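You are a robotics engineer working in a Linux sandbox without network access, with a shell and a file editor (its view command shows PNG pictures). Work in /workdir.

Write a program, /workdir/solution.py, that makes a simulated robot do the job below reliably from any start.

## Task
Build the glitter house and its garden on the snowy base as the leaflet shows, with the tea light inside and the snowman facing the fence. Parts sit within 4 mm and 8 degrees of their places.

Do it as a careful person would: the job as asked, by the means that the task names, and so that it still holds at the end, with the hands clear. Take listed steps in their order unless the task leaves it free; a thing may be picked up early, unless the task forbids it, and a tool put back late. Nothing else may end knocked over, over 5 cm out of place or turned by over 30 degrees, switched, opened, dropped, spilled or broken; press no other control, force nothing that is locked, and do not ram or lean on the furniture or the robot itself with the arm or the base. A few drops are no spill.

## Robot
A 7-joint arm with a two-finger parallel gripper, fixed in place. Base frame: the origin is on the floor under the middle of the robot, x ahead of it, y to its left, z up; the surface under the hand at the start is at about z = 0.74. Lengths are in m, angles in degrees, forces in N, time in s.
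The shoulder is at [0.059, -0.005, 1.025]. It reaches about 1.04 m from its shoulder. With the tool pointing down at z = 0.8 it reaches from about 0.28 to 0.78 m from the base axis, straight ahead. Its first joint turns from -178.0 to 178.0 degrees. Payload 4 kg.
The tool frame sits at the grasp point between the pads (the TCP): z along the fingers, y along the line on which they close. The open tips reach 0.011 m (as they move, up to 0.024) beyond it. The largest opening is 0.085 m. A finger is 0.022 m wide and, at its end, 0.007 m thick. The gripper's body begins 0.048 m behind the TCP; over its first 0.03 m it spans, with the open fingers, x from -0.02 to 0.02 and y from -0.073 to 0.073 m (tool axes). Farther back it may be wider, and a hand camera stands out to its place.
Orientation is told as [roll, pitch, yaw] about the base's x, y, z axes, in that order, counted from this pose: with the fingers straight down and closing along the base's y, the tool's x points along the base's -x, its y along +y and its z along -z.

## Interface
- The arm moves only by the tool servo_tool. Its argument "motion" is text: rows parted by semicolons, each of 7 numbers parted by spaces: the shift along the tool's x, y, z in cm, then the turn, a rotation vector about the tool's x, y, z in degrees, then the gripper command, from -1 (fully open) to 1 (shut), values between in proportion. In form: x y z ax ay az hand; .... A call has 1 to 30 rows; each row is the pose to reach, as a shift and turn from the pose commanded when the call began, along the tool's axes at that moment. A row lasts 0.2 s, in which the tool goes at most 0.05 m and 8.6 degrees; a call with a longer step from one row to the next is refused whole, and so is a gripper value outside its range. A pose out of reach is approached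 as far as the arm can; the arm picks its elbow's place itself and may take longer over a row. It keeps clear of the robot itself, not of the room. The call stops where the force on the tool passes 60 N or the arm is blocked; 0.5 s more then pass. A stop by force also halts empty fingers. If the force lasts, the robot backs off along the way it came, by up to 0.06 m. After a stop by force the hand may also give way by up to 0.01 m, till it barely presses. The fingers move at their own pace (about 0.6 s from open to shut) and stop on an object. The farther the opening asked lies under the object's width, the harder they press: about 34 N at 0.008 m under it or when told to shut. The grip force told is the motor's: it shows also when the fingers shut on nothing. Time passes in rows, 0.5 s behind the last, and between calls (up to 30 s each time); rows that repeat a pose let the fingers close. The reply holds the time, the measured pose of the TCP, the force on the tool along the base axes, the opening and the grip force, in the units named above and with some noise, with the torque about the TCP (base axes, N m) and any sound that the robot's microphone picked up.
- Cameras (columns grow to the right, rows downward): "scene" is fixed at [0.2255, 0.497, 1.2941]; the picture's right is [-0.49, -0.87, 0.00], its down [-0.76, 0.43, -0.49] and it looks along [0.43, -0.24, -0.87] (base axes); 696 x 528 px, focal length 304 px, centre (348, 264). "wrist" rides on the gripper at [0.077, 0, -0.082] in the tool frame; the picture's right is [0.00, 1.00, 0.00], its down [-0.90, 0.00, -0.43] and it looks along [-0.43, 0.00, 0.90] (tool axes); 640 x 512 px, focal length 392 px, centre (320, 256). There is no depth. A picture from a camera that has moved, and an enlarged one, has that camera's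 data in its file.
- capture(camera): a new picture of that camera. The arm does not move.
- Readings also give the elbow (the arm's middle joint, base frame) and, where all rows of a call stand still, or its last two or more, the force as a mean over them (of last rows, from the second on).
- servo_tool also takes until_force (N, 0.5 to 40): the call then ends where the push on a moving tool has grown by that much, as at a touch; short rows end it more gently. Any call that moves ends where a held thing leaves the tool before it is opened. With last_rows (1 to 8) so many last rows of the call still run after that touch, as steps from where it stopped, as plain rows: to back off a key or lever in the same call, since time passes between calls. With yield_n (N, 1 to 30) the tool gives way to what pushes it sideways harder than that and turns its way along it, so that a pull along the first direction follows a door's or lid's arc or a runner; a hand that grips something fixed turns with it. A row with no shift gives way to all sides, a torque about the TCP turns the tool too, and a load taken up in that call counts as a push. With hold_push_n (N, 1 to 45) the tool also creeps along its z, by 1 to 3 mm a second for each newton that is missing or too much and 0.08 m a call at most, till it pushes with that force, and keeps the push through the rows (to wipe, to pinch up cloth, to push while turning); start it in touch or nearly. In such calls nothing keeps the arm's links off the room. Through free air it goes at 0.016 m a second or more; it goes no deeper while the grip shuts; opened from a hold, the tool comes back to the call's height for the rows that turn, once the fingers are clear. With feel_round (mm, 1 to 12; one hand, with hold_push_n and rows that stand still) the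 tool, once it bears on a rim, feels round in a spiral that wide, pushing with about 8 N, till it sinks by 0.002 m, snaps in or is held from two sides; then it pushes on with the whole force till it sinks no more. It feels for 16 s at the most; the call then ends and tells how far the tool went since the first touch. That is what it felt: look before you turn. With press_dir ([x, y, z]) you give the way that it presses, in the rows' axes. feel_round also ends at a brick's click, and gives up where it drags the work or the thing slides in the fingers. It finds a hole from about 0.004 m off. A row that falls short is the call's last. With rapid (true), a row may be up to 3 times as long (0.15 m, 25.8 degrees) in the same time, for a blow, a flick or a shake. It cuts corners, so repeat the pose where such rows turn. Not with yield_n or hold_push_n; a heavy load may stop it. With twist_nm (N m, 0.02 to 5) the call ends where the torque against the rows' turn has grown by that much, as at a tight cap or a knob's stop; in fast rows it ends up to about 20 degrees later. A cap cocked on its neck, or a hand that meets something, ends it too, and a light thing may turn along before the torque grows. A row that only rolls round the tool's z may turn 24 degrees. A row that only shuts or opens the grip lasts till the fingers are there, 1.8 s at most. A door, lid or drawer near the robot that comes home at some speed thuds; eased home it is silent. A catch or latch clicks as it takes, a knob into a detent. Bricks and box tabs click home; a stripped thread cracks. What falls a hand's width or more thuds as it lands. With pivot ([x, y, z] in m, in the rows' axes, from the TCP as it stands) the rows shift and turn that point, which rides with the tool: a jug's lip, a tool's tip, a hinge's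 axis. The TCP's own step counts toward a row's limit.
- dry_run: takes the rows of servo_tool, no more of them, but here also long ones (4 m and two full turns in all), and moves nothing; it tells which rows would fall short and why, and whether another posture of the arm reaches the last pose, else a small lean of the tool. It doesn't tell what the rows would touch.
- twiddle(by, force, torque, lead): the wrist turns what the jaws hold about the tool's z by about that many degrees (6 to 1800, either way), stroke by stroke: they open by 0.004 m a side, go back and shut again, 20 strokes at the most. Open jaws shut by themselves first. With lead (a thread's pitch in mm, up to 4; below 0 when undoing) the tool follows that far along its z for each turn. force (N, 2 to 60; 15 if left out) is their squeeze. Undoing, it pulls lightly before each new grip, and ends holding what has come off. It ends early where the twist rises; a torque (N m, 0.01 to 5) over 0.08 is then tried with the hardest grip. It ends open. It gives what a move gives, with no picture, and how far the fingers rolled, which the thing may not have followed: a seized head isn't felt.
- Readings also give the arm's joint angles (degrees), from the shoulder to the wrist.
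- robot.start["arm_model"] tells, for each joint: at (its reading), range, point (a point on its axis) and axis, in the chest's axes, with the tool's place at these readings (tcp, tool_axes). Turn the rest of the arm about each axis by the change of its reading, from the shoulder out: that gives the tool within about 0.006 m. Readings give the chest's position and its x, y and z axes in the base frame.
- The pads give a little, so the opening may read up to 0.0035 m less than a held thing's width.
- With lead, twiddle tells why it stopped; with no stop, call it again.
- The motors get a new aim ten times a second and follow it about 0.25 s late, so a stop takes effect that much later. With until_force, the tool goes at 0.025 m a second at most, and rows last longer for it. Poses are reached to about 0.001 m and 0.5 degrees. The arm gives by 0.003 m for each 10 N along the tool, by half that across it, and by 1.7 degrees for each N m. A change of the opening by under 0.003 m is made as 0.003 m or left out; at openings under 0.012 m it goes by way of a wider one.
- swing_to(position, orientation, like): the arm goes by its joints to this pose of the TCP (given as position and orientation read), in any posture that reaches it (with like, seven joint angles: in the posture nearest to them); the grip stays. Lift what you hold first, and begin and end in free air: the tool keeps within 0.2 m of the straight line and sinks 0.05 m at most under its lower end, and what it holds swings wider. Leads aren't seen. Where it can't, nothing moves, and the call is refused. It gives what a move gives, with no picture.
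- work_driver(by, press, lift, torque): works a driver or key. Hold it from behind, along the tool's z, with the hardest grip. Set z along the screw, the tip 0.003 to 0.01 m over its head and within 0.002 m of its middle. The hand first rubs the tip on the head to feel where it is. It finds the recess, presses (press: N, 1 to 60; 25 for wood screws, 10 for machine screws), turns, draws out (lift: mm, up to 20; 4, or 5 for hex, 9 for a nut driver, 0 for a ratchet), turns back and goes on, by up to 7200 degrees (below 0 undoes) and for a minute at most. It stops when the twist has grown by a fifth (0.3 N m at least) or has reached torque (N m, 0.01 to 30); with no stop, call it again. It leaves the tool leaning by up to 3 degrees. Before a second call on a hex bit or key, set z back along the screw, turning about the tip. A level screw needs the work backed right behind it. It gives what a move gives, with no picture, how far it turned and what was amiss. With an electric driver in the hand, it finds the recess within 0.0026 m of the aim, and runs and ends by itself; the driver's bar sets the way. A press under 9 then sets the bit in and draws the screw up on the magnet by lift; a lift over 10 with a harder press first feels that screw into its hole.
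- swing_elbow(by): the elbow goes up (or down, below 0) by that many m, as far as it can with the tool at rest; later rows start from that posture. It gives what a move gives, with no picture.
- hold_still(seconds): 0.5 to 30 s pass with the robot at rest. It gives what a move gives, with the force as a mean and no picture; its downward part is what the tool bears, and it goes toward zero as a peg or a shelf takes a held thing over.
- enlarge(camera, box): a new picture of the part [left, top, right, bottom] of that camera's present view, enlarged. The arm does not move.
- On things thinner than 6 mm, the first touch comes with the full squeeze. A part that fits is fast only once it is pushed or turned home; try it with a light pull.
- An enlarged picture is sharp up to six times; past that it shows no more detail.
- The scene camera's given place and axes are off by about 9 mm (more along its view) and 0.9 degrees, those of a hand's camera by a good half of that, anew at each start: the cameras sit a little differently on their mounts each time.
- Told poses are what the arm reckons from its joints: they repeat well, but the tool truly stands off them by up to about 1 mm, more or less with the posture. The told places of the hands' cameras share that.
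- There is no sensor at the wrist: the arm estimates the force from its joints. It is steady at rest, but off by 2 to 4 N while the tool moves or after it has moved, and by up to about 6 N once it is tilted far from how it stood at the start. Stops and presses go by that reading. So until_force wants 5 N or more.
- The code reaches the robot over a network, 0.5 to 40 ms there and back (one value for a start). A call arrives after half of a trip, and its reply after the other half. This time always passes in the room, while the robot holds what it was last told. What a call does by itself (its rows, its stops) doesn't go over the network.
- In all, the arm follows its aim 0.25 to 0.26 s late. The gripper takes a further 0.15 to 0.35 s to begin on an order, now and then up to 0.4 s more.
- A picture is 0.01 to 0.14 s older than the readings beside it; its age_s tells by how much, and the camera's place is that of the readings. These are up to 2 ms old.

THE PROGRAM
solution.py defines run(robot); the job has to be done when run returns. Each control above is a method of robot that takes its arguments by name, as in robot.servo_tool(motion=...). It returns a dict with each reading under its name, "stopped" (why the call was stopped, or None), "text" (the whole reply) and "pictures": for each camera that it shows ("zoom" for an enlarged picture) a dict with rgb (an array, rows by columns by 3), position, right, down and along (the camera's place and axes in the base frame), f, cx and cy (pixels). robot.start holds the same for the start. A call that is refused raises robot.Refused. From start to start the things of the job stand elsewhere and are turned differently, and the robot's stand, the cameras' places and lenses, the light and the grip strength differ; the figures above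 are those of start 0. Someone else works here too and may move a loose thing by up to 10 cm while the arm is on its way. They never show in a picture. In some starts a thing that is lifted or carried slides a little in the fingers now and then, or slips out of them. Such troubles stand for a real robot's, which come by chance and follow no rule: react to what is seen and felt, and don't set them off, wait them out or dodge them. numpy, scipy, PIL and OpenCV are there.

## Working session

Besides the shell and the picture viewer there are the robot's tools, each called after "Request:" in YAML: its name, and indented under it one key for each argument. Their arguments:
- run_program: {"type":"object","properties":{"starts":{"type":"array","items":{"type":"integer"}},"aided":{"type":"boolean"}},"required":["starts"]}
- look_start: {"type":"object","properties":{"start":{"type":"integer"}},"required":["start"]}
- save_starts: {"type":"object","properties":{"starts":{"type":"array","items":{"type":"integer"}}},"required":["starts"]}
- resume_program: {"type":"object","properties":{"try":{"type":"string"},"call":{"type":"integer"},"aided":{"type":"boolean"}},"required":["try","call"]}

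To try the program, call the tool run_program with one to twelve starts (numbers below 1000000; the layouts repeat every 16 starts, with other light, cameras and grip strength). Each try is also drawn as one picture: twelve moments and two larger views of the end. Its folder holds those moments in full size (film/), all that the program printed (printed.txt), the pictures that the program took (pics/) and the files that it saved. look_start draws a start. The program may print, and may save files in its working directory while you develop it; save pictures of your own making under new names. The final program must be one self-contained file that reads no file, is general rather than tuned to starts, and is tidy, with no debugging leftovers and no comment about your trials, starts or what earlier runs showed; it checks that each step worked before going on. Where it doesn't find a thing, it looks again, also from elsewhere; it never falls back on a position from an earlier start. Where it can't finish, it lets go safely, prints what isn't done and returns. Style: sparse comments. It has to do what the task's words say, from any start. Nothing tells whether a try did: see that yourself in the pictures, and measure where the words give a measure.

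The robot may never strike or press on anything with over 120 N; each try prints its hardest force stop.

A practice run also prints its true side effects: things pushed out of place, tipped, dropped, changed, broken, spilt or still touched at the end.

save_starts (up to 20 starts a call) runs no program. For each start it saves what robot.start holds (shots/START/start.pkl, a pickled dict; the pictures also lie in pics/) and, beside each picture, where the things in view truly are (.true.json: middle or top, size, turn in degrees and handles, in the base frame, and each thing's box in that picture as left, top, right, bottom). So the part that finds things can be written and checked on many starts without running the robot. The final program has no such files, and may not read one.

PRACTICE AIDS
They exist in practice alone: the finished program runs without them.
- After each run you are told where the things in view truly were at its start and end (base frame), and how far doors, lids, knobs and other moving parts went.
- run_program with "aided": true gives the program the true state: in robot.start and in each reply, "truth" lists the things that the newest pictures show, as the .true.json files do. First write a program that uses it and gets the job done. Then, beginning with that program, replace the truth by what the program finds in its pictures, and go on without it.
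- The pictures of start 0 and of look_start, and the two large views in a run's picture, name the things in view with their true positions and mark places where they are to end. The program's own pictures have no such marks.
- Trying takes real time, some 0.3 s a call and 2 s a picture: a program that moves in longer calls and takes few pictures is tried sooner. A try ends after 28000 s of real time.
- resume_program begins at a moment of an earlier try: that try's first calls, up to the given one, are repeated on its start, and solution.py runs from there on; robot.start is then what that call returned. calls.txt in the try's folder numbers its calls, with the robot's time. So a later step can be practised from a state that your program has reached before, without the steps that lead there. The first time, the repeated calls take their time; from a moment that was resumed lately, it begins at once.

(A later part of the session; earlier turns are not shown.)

Request:
run_program:
  starts: [228,229,232,235]
  aided: true

```text
start 228: the program ran to its end; ended at 1168 s after 632 calls; force stops 0; side effects: none; picture: runs/025_start228/film.png
truly, at the start (base frame, m): snowy base middle [0.436, 0.406, 0.749], turned -47.0 degrees; picket fence middle [0.161, 0.463, 0.765], turned -58.0 degrees; picket fence middle [0.2, 0.487, 0.765], turned -58.0 degrees; low wall middle [0.239, 0.511, 0.774], turned -58.0 degrees; low wall middle [0.278, 0.536, 0.774], turned -58.0 degrees; door gable middle [0.317, 0.56, 0.792], turned -58.0 degrees; window gable middle [0.356, 0.585, 0.792], turned -58.0 degrees; battery tea light middle [0.5, 0.225, 0.76], turned -117.0 degrees; green tree middle [0.552, 0.292, 0.785], turned 155.0 degrees; gold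 tree middle [0.646, 0.383, 0.777], turned 43.0 degrees; blue tree middle [0.313, 0.29, 0.77], turned 110.0 degrees; snowman figure middle [0.594, 0.152, 0.77], turned 65.0 degrees; model lamp post middle [0.257, 0.378, 0.775], turned 73.0 degrees; tiny present middle [0.547, 0.094, 0.754], turned -47.0 degrees; red roof middle [0.754, 0.295, 0.774], turned 114.0 degrees; wall stand middle [0.259, 0.524, 0.749], turned -58.0 degrees
truly, at the end (base frame, m): snowy base middle [0.435, 0.405, 0.749], turned -47.0 degrees; picket fence middle [0.408, 0.349, 0.765], turned -46.0 degrees; picket fence middle [0.343, 0.418, 0.765], turned -47.0 degrees; low wall middle [0.417, 0.464, 0.774], turned -137.0 degrees; door gable middle [0.416, 0.421, 0.792], turned -47.0 degrees; green tree middle [0.508, 0.397, 0.791], turned 176.0 degrees; gold tree middle [0.501, 0.346, 0.783], turned -36.0 degrees; blue tree middle [0.405, 0.503, 0.776], turned -128.0 degrees; snowman figure middle [0.449, 0.363, 0.776], turned -48.0 degrees; model lamp post middle [0.362, 0.458, 0.781], turned -4.0 degrees; tiny present middle [0.458, 0.308, 0.76], turned -47.0 degrees; red roof middle [0.439, 0.442, 0.83], turned 133.0 degrees; wall stand middle [0.258, 0.523, 0.749], turned -58.0 degrees; glitter house leaflet middle [0.636, 0.59, 0.873], turned -45.0 degrees
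blue tree: it slipped out of the fingers
gold tree: it slipped out of the fingers
green tree: it slipped out of the fingers
snowman: it slipped out of the fingers
lamp post: it slipped out of the fingers
The house and its garden are built.

start 229: the program ran to its end; ended at 1335 s after 692 calls; force stops 0; side effects: none; picture: runs/025_start229/film.png
truly, at the start (base frame, m): snowy base middle [0.479, 0.466, 0.749], turned -44.0 degrees; picket fence middle [0.237, 0.511, 0.765], turned -49.0 degrees; picket fence middle [0.271, 0.542, 0.765], turned -49.0 degrees; low wall middle [0.306, 0.572, 0.774], turned -49.0 degrees; low wall middle [0.341, 0.602, 0.774], turned -49.0 degrees; door gable middle [0.375, 0.633, 0.792], turned -49.0 degrees; window gable middle [0.41, 0.663, 0.792], turned -49.0 degrees; battery tea light middle [0.541, 0.305, 0.76], turned 130.0 degrees; green tree middle [0.516, 0.24, 0.785], turned 63.0 degrees; gold tree middle [0.429, 0.31, 0.777], turned 31.0 degrees; blue tree middle [0.751, 0.28, 0.77], turned 170.0 degrees; snowman figure middle [0.336, 0.411, 0.77], turned 123.0 degrees; model lamp post middle [0.621, 0.274, 0.775], turned 98.0 degrees; tiny present middle [0.596, 0.088, 0.754], turned 55.0 degrees; red roof middle [0.681, 0.359, 0.774], turned 34.0 degrees; white snowman panel middle [0.71, 0.031, 0.793], turned -45.0 degrees
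truly, at the end (base frame, m): snowy base middle [0.48, 0.466, 0.749], turned -44.0 degrees; picket fence middle [0.456, 0.409, 0.765], turned -44.0 degrees; picket fence middle [0.388, 0.475, 0.765], turned -44.0 degrees; low wall middle [0.46, 0.525, 0.774], turned -134.0 degrees; door gable middle [0.46, 0.481, 0.793], turned -45.0 degrees; green tree middle [0.553, 0.461, 0.791], turned 68.0 degrees; gold tree middle [0.549, 0.41, 0.783], turned -54.0 degrees; blue tree middle [0.446, 0.563, 0.776], turned 118.0 degrees; snowman figure middle [0.496, 0.425, 0.776], turned -46.0 degrees; model lamp post middle [0.406, 0.516, 0.781], turned -95.0 degrees; tiny present middle [0.506, 0.37, 0.76], turned 135.0 degrees; red roof middle [0.482, 0.503, 0.83], turned 135.0 degrees; glitter house leaflet middle [0.667, 0.625, 0.873], turned -45.0 degrees; wall stand middle [0.326, 0.587, 0.749], turned -48.0 degrees
tea light: it slipped out of the fingers
blue tree: it slipped out of the fingers
gold tree: it slipped out of the fingers
green tree: it slipped out of the fingers
snowman: it slipped out of the fingers
lamp post: it slipped out of the fingers
The house and its garden are built.

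start 232: the program ran to its end; ended at 1345 s after 669 calls; force stops 0; side effects: none; picture: runs/025_start232/film.png
truly, at the start (base frame, m): snowy base middle [0.309, 0.338, 0.749], turned 36.0 degrees; picket fence middle [0.124, 0.437, 0.765], turned -57.0 degrees; picket fence middle [0.163, 0.462, 0.765], turned -57.0 degrees; low wall middle [0.202, 0.487, 0.774], turned -57.0 degrees; low wall middle [0.24, 0.512, 0.774], turned -57.0 degrees; door gable middle [0.279, 0.537, 0.792], turned -57.0 degrees; window gable middle [0.317, 0.562, 0.792], turned -57.0 degrees; battery tea light middle [0.507, 0.348, 0.76], turned 154.0 degrees; green tree middle [0.4, 0.21, 0.785], turned -97.0 degrees; gold tree middle [0.349, 0.127, 0.777], turned -123.0 degrees; blue tree middle [0.532, 0.289, 0.77], turned -6.0 degrees; snowman figure middle [0.494, 0.241, 0.77], turned 105.0 degrees; model lamp post middle [0.488, 0.093, 0.775], turned -78.0 degrees; tiny present middle [0.495, 0.14, 0.754], turned 130.0 degrees; red roof middle [0.622, 0.193, 0.774], turned -139.0 degrees; blue sky panel middle [0.743, 0.065, 0.793], turned -45.0 degrees
truly, at the end (base frame, m): snowy base middle [0.309, 0.339, 0.749], turned 37.0 degrees; picket fence middle [0.361, 0.305, 0.765], turned -144.0 degrees; picket fence middle [0.285, 0.249, 0.765], turned -143.0 degrees; window gable middle [0.254, 0.371, 0.792], turned 37.0 degrees; green tree middle [0.325, 0.411, 0.791], turned -62.0 degrees; gold tree middle [0.374, 0.398, 0.783], turned -87.0 degrees; blue tree middle [0.207, 0.321, 0.776], turned 25.0 degrees; snowman figure middle [0.352, 0.349, 0.776], turned 36.0 degrees; model lamp post middle [0.275, 0.275, 0.764], turned -83.0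 degrees; tiny present middle [0.408, 0.35, 0.76], turned -144.0 degrees; red roof middle [0.273, 0.346, 0.83], turned -143.0 degrees; wall stand middle [0.22, 0.498, 0.749], turned -57.0 degrees; glitter house leaflet middle [0.575, 0.515, 0.873], turned -46.0 degrees
blue tree: it slipped out of the fingers
blue tree: it slipped out of the fingers
gold tree: it slipped out of the fingers
gold tree: it slipped out of the fingers
green tree: it slipped out of the fingers
green tree: it slipped out of the fingers
snowman: it slipped out of the fingers
lamp post: it slipped out of the fingers
lamp post: the hand has no room or reach to take it
lamp post: the hand has no room or reach to take it
lamp post: the hand has no room or reach to take it
lamp post: the hand has no room or reach to take it
lamp post: the hand has no room or reach to take it
lamp post: the hand has no room or reach to take it
lamp post: the hand has no room or reach to take it
The house and its garden are built.

start 235: the program ran to its end; ended at 1309 s after 677 calls; force stops 0; side effects: none; picture: runs/025_start235/film.png
truly, at the start (base frame, m): snowy base middle [0.505, 0.473, 0.749], turned -29.0 degrees; picket fence middle [0.233, 0.531, 0.765], turned -48.0 degrees; picket fence middle [0.267, 0.562, 0.765], turned -48.0 degrees; low wall middle [0.301, 0.593, 0.774], turned -48.0 degrees; low wall middle [0.335, 0.624, 0.774], turned -48.0 degrees; door gable middle [0.369, 0.655, 0.792], turned -48.0 degrees; window gable middle [0.403, 0.686, 0.792], turned -48.0 degrees; battery tea light middle [0.423, 0.295, 0.76], turned 154.0 degrees; green tree middle [0.694, 0.193, 0.785], turned -164.0 degrees; gold tree middle [0.598, 0.183, 0.777], turned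 -114.0 degrees; blue tree middle [0.522, 0.182, 0.77], turned -46.0 degrees; snowman figure middle [0.498, 0.235, 0.77], turned -165.0 degrees; model lamp post middle [0.391, 0.368, 0.775], turned -7.0 degrees; tiny present middle [0.582, 0.099, 0.754], turned 81.0 degrees; red roof middle [0.718, 0.336, 0.774], turned -51.0 degrees; white snowman panel middle [0.71, 0.031, 0.793], turned -45.0 degrees
truly, at the end (base frame, m): snowy base middle [0.506, 0.473, 0.749], turned -29.0 degrees; picket fence middle [0.497, 0.412, 0.765], turned -29.0 degrees; picket fence middle [0.415, 0.458, 0.765], turned -29.0 degrees; low wall middle [0.471, 0.525, 0.774], turned -119.0 degrees; door gable middle [0.483, 0.484, 0.792], turned -29.0 degrees; green tree middle [0.578, 0.487, 0.791], turned 78.0 degrees; gold tree middle [0.587, 0.437, 0.783], turned -116.0 degrees; blue tree middle [0.448, 0.558, 0.776], turned 95.0 degrees; snowman figure middle [0.532, 0.438, 0.776], turned -30.0 degrees; model lamp post middle [0.421, 0.502, 0.781], turned -82.0 degrees; tiny present middle [0.556, 0.388, 0.76], turned -29.0 degrees; red roof middle [0.497, 0.51, 0.83], turned -29.0 degrees; glitter house leaflet middle [0.678, 0.614, 0.873], turned -44.0 degrees; wall stand middle [0.318, 0.608, 0.749], turned -48.0 degrees
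blue tree: it slipped out of the fingers
gold tree: it slipped out of the fingers
green tree: it slipped out of the fingers
snowman: it slipped out of the fingers
lamp post: it slipped out of the fingers
The house and its garden are built.
```

```bash
cd /workdir; ls; cat dev/build.sh; wc -l src/*
```

```text
__pycache__
build
dev
pics
runs
shots
solution.py
src
start0
#!/bin/sh
# build.sh -> build/sol.py and solution.py with dev overlay; build.sh final -> clean solution.py
cd /workdir; cat src/*.py > build/sol.py
if [ "$1" = final ]; then cp build/sol.py solution.py; else cat build/sol.py dev/hook.py $1 > solution.py; fi
python3 -m py_compile solution.py
   420 src/a_kit.py
   220 src/b_arm.py
   181 src/c_eyes.py
   258 src/d_match.py
   288 src/e_bench.py
   159 src/f_plan.py
   556 src/g_job.py
  2082 total
```

```bash
cd /workdir; grep -n 'hindrance\|lamp\|aside' runs/025_start232/dev.txt | head -60; cat runs/025_start232/printed.txt | tail -30
```

```text
149:lamp post #564 t=1088 q 0.79 lean 0  to seat [-1.1 -0.1 -0.5] yaw 0.0 tilt 0.0/0
156:     find lamp post #592 2s 0.63 [-1.1 0.3 2.0] yaw 0.0 tilt 89.5/87
157:     find lamp post #601 3s 0.73 [-0.8 0.4 -1.7] yaw 0.0 tilt 86.4/87
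161:   hindrance None 8s
164:   hindrance None 8s
167:   hindrance None 8s
170:   hindrance None 8s
173:   hindrance None 8s
176:   hindrance None 8s
179:   hindrance None 8s
182:GIVE UP the lamp post could not be put in place
blue tree: it slipped out of the fingers
blue tree: it slipped out of the fingers
gold tree: it slipped out of the fingers
gold tree: it slipped out of the fingers
green tree: it slipped out of the fingers
green tree: it slipped out of the fingers
snowman: it slipped out of the fingers
lamp post: it slipped out of the fingers
lamp post: the hand has no room or reach to take it
lamp post: the hand has no room or reach to take it
lamp post: the hand has no room or reach to take it
lamp post: the hand has no room or reach to take it
lamp post: the hand has no room or reach to take it
lamp post: the hand has no room or reach to take it
lamp post: the hand has no room or reach to take it
The house and its garden are built.
```

```bash
cd /workdir; dev/build.sh final; cat src/a_kit.py
```

```text
"""Builds the glitter house and its garden on the snowy base, in the leaflet's order.

The hand camera is calibrated on the base. Parts are found by matching small solid models
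to its pictures, gripped where the hand has room and reach, measured again in the fingers,
set into their sockets by feel, and checked. What has moved, tipped or dropped is looked
for again and stood up.
"""
from collections import Counter, defaultdict
from contextlib import suppress
from functools import cache, cached_property

import cv2
import numpy as np
from scipy import ndimage
from scipy.spatial import ConvexHull
from scipy.spatial.transform import Rotation

MM = 0.001
X, Y, Z = np.eye(3)
UPRIGHT = [np.eye(3)]
TABLE_GUESS = 0.74
BOARD = 18 * MM  # height of the base and of the rack
DEPTH = 11 * MM  # of sockets and slots


class Setback(Exception):
    """A step did not work out; it may be tried afresh."""


# ---------------------------------------------------------------- poses

def turn(axis, degrees):
    return cv2.Rodrigues(np.radians(np.multiply(axis, degrees), dtype=float))[0]


def rotvec(rot):
    return Rotation.from_matrix(rot).as_rotvec(degrees=True)


def pose(place=(0, 0, 0), rot=np.eye(3)):
    out = np.eye(4)
    out[:3, :3], out[:3, 3] = rot, place
    return out


def spin(degrees, place=(0, 0, 0)):
    return pose(place, turn(Z, degrees))


def shifted(frame, by):
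    return pose(frame[:3, 3] + by, frame[:3, :3])


def inverse(frame):
    return pose(-frame[:3, 3] @ frame[:3, :3], frame[:3, :3].T)


def apply(frame, points):
    return points @ frame[:3, :3].T + frame[:3, 3]


def norm(vectors):
    return np.sqrt(np.square(vectors).sum(-1))


def unit(vectors):
    return vectors / (norm(vectors)[..., None] + 1e-12)


def angle(a, b):
    return np.degrees(np.arccos(np.clip(unit(a) @ unit(b), -1, 1)))


def wrap(degrees):
    return (degrees + 180) % 360 - 180


def yaw_of(frame):
    return np.degrees(np.arctan2(frame[1, 0], frame[0, 0]))


def gap(a, b):
    """Distance and angle between two poses."""
    return norm(a[:3, 3] - b[:3, 3]), norm(rotvec(a[:3, :3].T @ b[:3, :3]))


def grid(centre, half, step):
    ticks = np.arange(-half, half + step / 2, step)
    return np.stack(np.meshgrid(centre[0] + ticks, centre[1] + ticks), -1).reshape(-1, 2)


# ---------------------------------------------------------------- the kit, in mm

class Piece:
    """A convex solid of one colour."""

    def __init__(self, colour, corners):
        self.colour = colour
        self.corners = np.array(corners, float) * MM
        self.hull = ConvexHull(self.corners)
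        self.planes = np.unique(self.hull.equations.round(6), axis=0)
        self.centre = self.corners.mean(0)
        self.radius = norm(self.corners - self.centre).max()

    def skin(self, spacing):
        """Evenly spread surface points and their normals."""
        a, b, c = self.corners[self.hull.simplices].transpose(1, 0, 2)
        area = np.cumsum(norm(np.cross(b - a, c - a))) / 2
        k = np.arange(max(int(area[-1] / spacing ** 2), 1)) + 0.5
        face = np.searchsorted(area, k / len(k) * area[-1])
        u, v = np.sqrt(k * 0.754878 % 1)[:, None], (k * 0.56984 % 1)[:, None]
        points = a[face] * (1 - u) + b[face] * u * (1 - v) + c[face] * u * v
        return points, self.hull.equations[face, :3]

    def contains(self, points):
        return (points @ self.planes[:, :3].T + self.planes[:, 3]).max(1) < 0.02 * MM


def box(colour, xs, ys, zs):
    return Piece(colour, [(x, y, z) for x in xs for y in ys for z in zs])


def slab(colour, outline, ys):
    return Piece(colour, [(x, y, z) for x, z in outline for y in ys])


def circle(radius, count=24, at=(0, 0)):
    a = np.arange(count) * 2 * np.pi / count
    return np.c_[at[0] + radius * np.cos(a), at[1] + radius * np.sin(a)]


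def lathe(colour, *rings):
    return Piece(colour, [(x, y, z) for radius, z in rings for x, y in circle(radius)])


def ball(colour, radius, z):
    return lathe(colour, *[(radius * np.cos(a), z + radius * np.sin(a)) for a in np.linspace(-1.4, 1.4, 11)])


def board(colour, half_x, half_y, rounding):
    rim = [(x + np.sign(x) * (half_x - rounding), y + np.sign(y) * (half_y - rounding))
           for x, y in circle(rounding, 24) @ turn(Z, 7.5)[:2, :2]]
    return Piece(colour, [(x, y, z) for x, y in rim for z in (0, BOARD / MM)])


def inward(axis, tilt):
    """The way that the fingers come in, tilted about their closing axis from straight above."""
    return turn(axis, tilt) @ unit(axis * axis[2] - Z + 1e-6 * X)


class Grip:
    """The fingers close along `axis` on `centre`, with their tips `beyond` mm past it (the first is best).

    Costly grips are for parts that have fallen.
    """

    def __init__(self, centre, axis, width, beyond, cost=0.0, tilts=range(-180, 180, 10)):
        self.centre, self.axis = np.multiply(centre, MM), np.array(axis, float)
        self.width, self.beyond, self.cost, self.tilts = width * MM, np.multiply(beyond, MM), cost, tilts


def by_end(z, width, beyond, axes=(Y,)):
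    """Grips from the side, for a lying part."""
    return [Grip((0, 0, z), axis, width, beyond, 6, [*range(-140, -39, 20), *range(40, 141, 20)]) for axis in axes]


class Shape:
    """A kind of thing. It looks the same in `folds` turns about its z (24 stands for round)."""

    def __init__(self, pieces, folds=1, grips=(), soft=False, panel=False, spacing=2.5):
        self.pieces, self.folds, self.grips, self.soft, self.panel = pieces, folds, grips, soft, panel
        self.corners = np.vstack([p.corners for p in pieces])
        self.height = self.corners[:, 2].max()
        self.middle = (self.corners.min(0) + self.corners.max(0)) / 2
        self.radius = norm(self.corners - self.middle).max()
        self.spacing = spacing * MM
        points, normals, colours = [], [], []
        for piece in pieces:
            p, n = piece.skin(self.spacing)
            bare = ~np.any([other.contains(p + 0.05 * MM * n) for other in pieces], axis=0)
            points.append(p[bare]), normals.append(n[bare]), colours.extend([piece.colour] * bare.sum())
        self.skin, self.normals, self.colours = np.vstack(points), np.vstack(normals), np.array(colours)
        self.cloud = np.vstack([self.skin] + [p.corners[::1 + len(p.corners) // 50] for p in pieces])

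    def twins(self, frame):
        return [frame @ spin(360 * k / self.folds) for k in range(self.folds)]

    @cache
    def rests(self):
        """The turns that bring it from upright to the other ways in which it can lie."""
        if self.panel:
            return [turn(X, 90), turn(X, -90)][:3 - self.folds]
        centre = np.average([p.centre for p in self.pieces], axis=0, weights=[p.hull.volume for p in self.pieces])
        downs = [-Z]
        for down in np.unique(ConvexHull(self.corners).equations[:, :3].round(4), axis=0):
            side = unit(np.cross(down, (1, 2, 3)))
            rocked = down + circle(0.15, 12) @ [side, np.cross(down, side)]
            heights = ((self.corners - centre) @ unit(np.vstack([down, rocked])).T).max(0)
            twins = np.array([twin[:3, :3] @ down for twin in self.twins(np.eye(4))])
            if heights[0] < heights.min() + 0.1 * MM and (twins @ np.transpose(downs)).max() < 0.85:
                downs.append(down)
        return [turn(unit(np.cross(down, -Z) + 1e-6 * X), angle(down, -Z)) for down in downs[1:]]


def tree(colour, radius, height, grip_z, width):
    radii, zs = np.linspace(radius, 3, 6), np.linspace(14, height, 6)
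    tiers = [lathe(colour, (radii[k], zs[k]), (radii[k + 1] - 1.2, zs[k + 1])) for k in range(4)]
    top = lathe(colour, (radii[4], zs[4]), (1.3, height - 1.2), (0.2, height))
    grips, edge, taper = by_end(2, 17.5, [4]), np.linspace(0, 11, 12), radius / (height - 14)
    for up, cost, tilts in ((0, 0, range(0, 91, 10)), (12, 5, range(0, 131, 20)), (24, 7, range(0, 131, 20))):
        for tilt in tilts:  # tilted pads meet the cone where it is wider
            down, aside = edge * np.sin(np.radians(tilt)), edge * np.cos(np.radians(tilt))
            met = 2 * np.sqrt(((width / 2 + taper * (down - up)) ** 2 - aside ** 2).max())
            if met > 10:
                grips.append(Grip((0, 0, grip_z + up), Y, met, [0], cost, {tilt, -tilt}))
    return Shape([lathe('trunk', (9, 0), (9, 14)), *tiers, top], 24, grips, soft=True)


def panel(colour, pieces, folds, grips, spans):
    """A flat part with a tab. It is held by its faces, or else by its edges across one of the spans.

    When it lies flat, the pads' lowest corners reach down to its underside.
    """
    for count, (x, z, axis, width) in enumerate(spans + [(0, 6, X, 30)]):
        for tilt in range(-180, 180, 20 if count else 10):
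            ahead, cost = inward(axis, tilt), 6 if count else 4
            if abs(ahead[1]) < 0.4:
                grips.append(Grip((x, 0, z), axis, width, [5], cost, [tilt]))
            if abs(ahead[1]) > 0.3:
                down = np.sign(ahead[1]) * Y
                corner = 11 * unit((down - ahead * (ahead @ down)).round(4))
                grips.append(Grip((x, 0, z) + 1.5 * down - corner, axis, width, [0], cost + 0.5, [tilt]))
    grips += [Grip((x, 0, z), Y, 3, [5], 6, range(-180, 180, 20)) for x, z in ((0, 5), (-18, 20), (18, 20))]
    return Shape([box(colour, (-15, 15), (-1.5, 1.5), (0, 11))] + pieces, folds, grips, panel=True)


def window(x, z, half_x, half_z):
    return box('yellow', (x - half_x, x + half_x), (-1.7, 1.7), (z - half_z, z + half_z))


def gable(pieces, folds, places):
    face = slab('pink', [(-32, 11), (32, 11), (32, 59), (0, 91), (-32, 59)], (-1.5, 1.5))
    grips = [Grip((s * x, 0, z), Y, 3, [8, 5], x / 20) for x, z in places for s in ((-1, 1) if x else (1,))]
    return panel('pink', [face] + pieces, folds, grips, [(0, z, X, 64) for z in (40, 16, 55)])


def roof():
    pieces = [box('pink', (-8, 8), (-8, 8), (42, 66.5)), box('snow', (-8.3, 8.3), (-8.3, 8.3), (66.5, 68))]
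    for s in (-1, 1):
        pieces.append(slab('red', [(0, 42), (0, 45.5), (42 * s, 3.5), (42 * s, 0)], (-39, 39)))
        pieces.append(slab('snow', [(0, 45.5), (0, 46.1), (16 * s, 30.1), (16 * s, 29.5)], (-39, 39)))
    by_chimney = [Grip((0, 0, 59), axis, 16, [10, 6, 2, -2]) for axis in (X, Y)]
    by_slope = [Grip((32 * s, y, 11.7), unit(s * X + Z), 2.5, [5], 4) for s in (-1, 1) for y in (-28, 0, 28)]
    return Shape(pieces, 2, by_chimney + by_slope + [Grip((0, 0, 38), Y, 78, [10, 6], 4)])


def snowman():
    nose = Piece('carrot', [(0, -14.2, 45)] + [(x, -8.3, z) for x, z in circle(1.7, 8, (0, 45))])
    pieces = [box('grey', (-9, 9), (-9, 9), (0, 13)), ball('snow', 12.2, 24.5), ball('snow', 8.8, 43.5),
              lathe('red', (8, 34.5), (8, 38)), lathe('black', (8.4, 50.5), (8.4, 52)),
              lathe('black', (6, 52), (6, 61)), nose]
    axes = [turn(Z, degrees) @ X for degrees in range(0, 180, 15)]
    by_body = [Grip((0, 0, 24.5), axis, 24.4, [9, 5, 2]) for axis in axes]
    return Shape(pieces, 1, by_body + by_end(2, 18, [4], (X, Y)) + by_end(46, 17.6, [3], axes[::2])
                 + by_end(64, 12, [3], axes[::2]))


def fence():
    pickets = [slab('brown', [(x - 2.7, 11), (x + 2.7, 11), (x + 2.7, 32.5), (x, 36), (x - 2.7, 32.5)], (-1.5, 1.5))
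               for x in np.linspace(-21.8, 21.8, 6)]
    rails = [box('brown', (-24, 24), (-1.4, 1.4), zs) for zs in ((11, 16.5), (26, 30))]
    grips = [Grip((x, 0, 28), Y, 3, [11, 8, 5], abs(x) / 20) for x in (0, -8.7, 8.7, -15, 15)]
    return panel('brown', pickets + rails, 2, grips, [(0, 22, X, 49)] + [(x, 18, Z, 36) for x in (-4.4, 4.4)])


def leaflet():
    return Shape([Piece('paper', [(x, y + dy, z) for x in (-210, 210) for y, z in ((0, 0), (189, 265))
                                  for dy in (0, 4)])], spacing=9)


SHAPES = {
    'tea light': Shape([lathe('shade', (18.5, 0), (18.5, 22.4)), lathe('cream', (18.4, 22.4), (18, 23)),
                        lathe('orange', (2, 23), (4, 29), (0.5, 40))], 24,
                       [Grip((0, 0, 19), Y, 37, [6.5, 4, 1, -2]), Grip((0, 0, 12), Y, 37, [6, 3], 2)]),
    'window gable': gable([window(0, 39, 11.3, 11)], 2, [(0, 74), (12, 70), (21, 60)]),
    'door gable': gable([slab('dark green', circle(8.3, 16, (0, 64)), (-2.2, 2.2)),
                         slab('dark green', [(-9.5, 11), (9.5, 11), *circle(9.5, 16, (0, 34.5))], (-2, 2))], 1,
                        [(0, 82), (12, 76), (22, 58)]),
    'low wall': panel('pink', [box('pink', (-27.5, 27.5), (-1.5, 1.5), (11, 55)),
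                               window(-13, 33.5, 6.8, 8.3), window(13, 33.5, 6.8, 8.3)], 2,
                      [Grip((x, 0, 44), Y, 3, [10, 5, 0, -4], abs(x) / 20) for x in (0, -10, 10, -20, 20)],
                      [(0, z, X, 55) for z in (33, 16, 50)] + [(x, 27.5, Z, 55) for x in (-11, 11)]),
    'roof': roof(),
    'green tree': tree('green', 19, 91, 41, 23.3),
    'gold tree': tree('gold', 16, 74, 35, 20.5),
    'blue tree': tree('blue', 14, 61, 30, 18.7),
    'present': Shape([box('red', (-10, 10), (-10, 10), (0, 28)), box('yellow', (-2, 2), (-10.1, 10.1), (0.2, 28.1)),
                      box('yellow', (-10.1, 10.1), (-2, 2), (0.2, 28.1))], 4,
                     [Grip((0, 0, z), axis, 20, [7, 4, 1, -2], cost) for axis in (X, Y)
                      for z, cost in ((20, 0), (12, 2))] + [Grip((0, 0, 14), Z, 28, [4, -2], 5)], spacing=2),
    'snowman': snowman(),
    'lamp post': Shape([lathe('wood', (9, 0), (9, 14.5)), lathe('black', (5, 14.5), (3, 20)),
                        lathe('black', (3, 20), (3, 51)), lathe('yellow', (7, 51), (7, 64)),
                        lathe('black', (7.9, 64), (1.5, 70))], 24,
                       [Grip((0, 0, 60), Y, 15.6, [10, 5, 3]), Grip((0, 0, 64), Y, 15.6, [5, 2], 2)]
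                       + by_end(6, 18, [4]) + by_end(35, 6, [4]), spacing=2),
    'fence': fence(),
}
RACK = Shape([board('wood', 37.5, 135, 4)], 2, spacing=5)
RACK_SLOTS = [pose((0, y * MM, BOARD - DEPTH)) for y in range(-115, 116, 46)]
RACKED = ['fence', 'fence', 'low wall', 'low wall', 'door gable', 'window gable']
LEAFLET = leaflet()

# The leaflet's steps: part, socket (x, y, turn) on the base, and the side from which to come in.
STEPS = [
    ('tea light', (-25, 28, 0), (0, 0)),
    ('window gable', (-25, 58, 0), (0, 0)),
    ('low wall', (-55.5, 28, 90), (0, -4)),
    ('low wall', (5.5, 28, 90), (0, -4)),
    ('door gable', (-25, -2, 0), (0, -4)),
    ('roof', (-25, 28, 0), (0, 0)),
    ('blue tree', (-92, 46, 0), (0, 0)),
    ('gold tree', (88, 8, 0), (0, 0)),
    ('green tree', (56, 48, 0), (0, 0)),
    ('present', (86, -50, 0), (0, 0)),
    ('snowman', (40, -18, 0), (0, 0)),
    ('lamp post', (-88, -16, 0), (0, 0)),
    ('fence', (-72, -58, 0), (0, 0)),
    ('fence', (22, -58, 0), (0, 0)),
]
ROOF_SEAT = BOARD + 38 * MM


def seat_of(name, socket):
    x, y, yaw = socket
    return spin(yaw, (x * MM, y * MM, ROOF_SEAT if name == 'roof' else BOARD - DEPTH))


def base_marks():
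    """Outlines of the sockets' mouths and of the path."""
    def oblong(half_x, half_y):
        return np.array([(-half_x, -half_y), (half_x, -half_y), (half_x, half_y), (-half_x, half_y)])

    marks = [('path', oblong(9, 33) + (-25, -42))]
    for name, (x, y, yaw), _ in STEPS:
        if SHAPES[name].panel:
            outline = oblong(16.9, 3.15) @ turn(Z, yaw)[:2, :2]
        elif SHAPES[name].folds == 24:
            outline = circle(21 if name == 'tea light' else 11.1, 12) @ turn(Z, 15)[:2, :2]
        elif name != 'roof':
            outline = oblong(11.75, 11.75) if name == 'present' else oblong(10.75, 10.75)
        else:
            continue
        marks.append(('hole', outline + (x, y)))
    return marks


def base_edges():
    """Points on the borders of the snow, and the way out of the snow at each."""
    rim = np.array([(-112, -76), (-112, 76), (112, 76), (112, -76)])
    points, normals = [], []
    for outline, spare in [(rim, 9)] + [(outline, 1) for _, outline in base_marks()]:
        for a, b in zip(outline, np.roll(outline, -1, 0)):
            along, length = unit(b - a), norm(b - a) - 2 * spare
            count = max(int(length / 3), 1)
            for k in range(count):
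                points.append([*(a + along * (spare + length * (k + 0.5) / count)) * MM, BOARD])
                normals.append([-along[1], along[0], 0])
    return np.array(points), np.array(normals)


BASE = Shape([board('snow', 112, 76, 8)] + [Piece(colour, [(x, y, z) for x, y in outline for z in (17, 18.1)])
                                           for colour, outline in base_marks()], spacing=4)
BASE_EDGES = base_edges()


class Thing:
    """A thing on the table; one that has a holder moves with it."""

    def __init__(self, name, shape, local, holder=None):
        self.name, self.shape, self.local, self.holder = name, shape, local, holder

    @property
    def pose(self):
        return self.local if self.holder is None else self.holder.pose @ self.local

    @property
    def middle(self):
        return apply(self.pose, self.shape.middle)

    def put(self, frame, holder=None):
        self.holder, self.local = holder, frame if holder is None else inverse(holder.pose) @ frame

    @property
    def tilt(self):
        return angle(self.pose[:3, 2], Z)

    @property
    def cloud(self):
        return apply(self.pose, self.shape.cloud)

    def off(self, goal):
        """Distance and angle from a goal, or from the nearest pose that looks the same."""
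        distance = norm(self.middle - apply(goal, self.shape.middle))
        if self.shape.folds == 24:
            return distance, angle(self.pose[:3, 2], goal[:3, 2])
        return distance, min(gap(self.pose, twin)[1] for twin in self.shape.twins(goal))

    def at(self, goal):
        """Whether it is at a goal, as nearly as pictures tell; no socket keeps the roof in place."""
        distance, degrees = self.off(goal)
        return distance < (2.5 if self.name == 'roof' else 3.5) * MM and degrees < 7


class Spot(Thing):
    """A place to set a part. It comes down `side` mm off the place until it is just over it."""

    def __init__(self, local, holder=None, cost=0.0, side=(0, 0)):
        super().__init__('spot', None, local, holder)
        self.cost, self.side = cost, np.r_[side, 0] * MM
```

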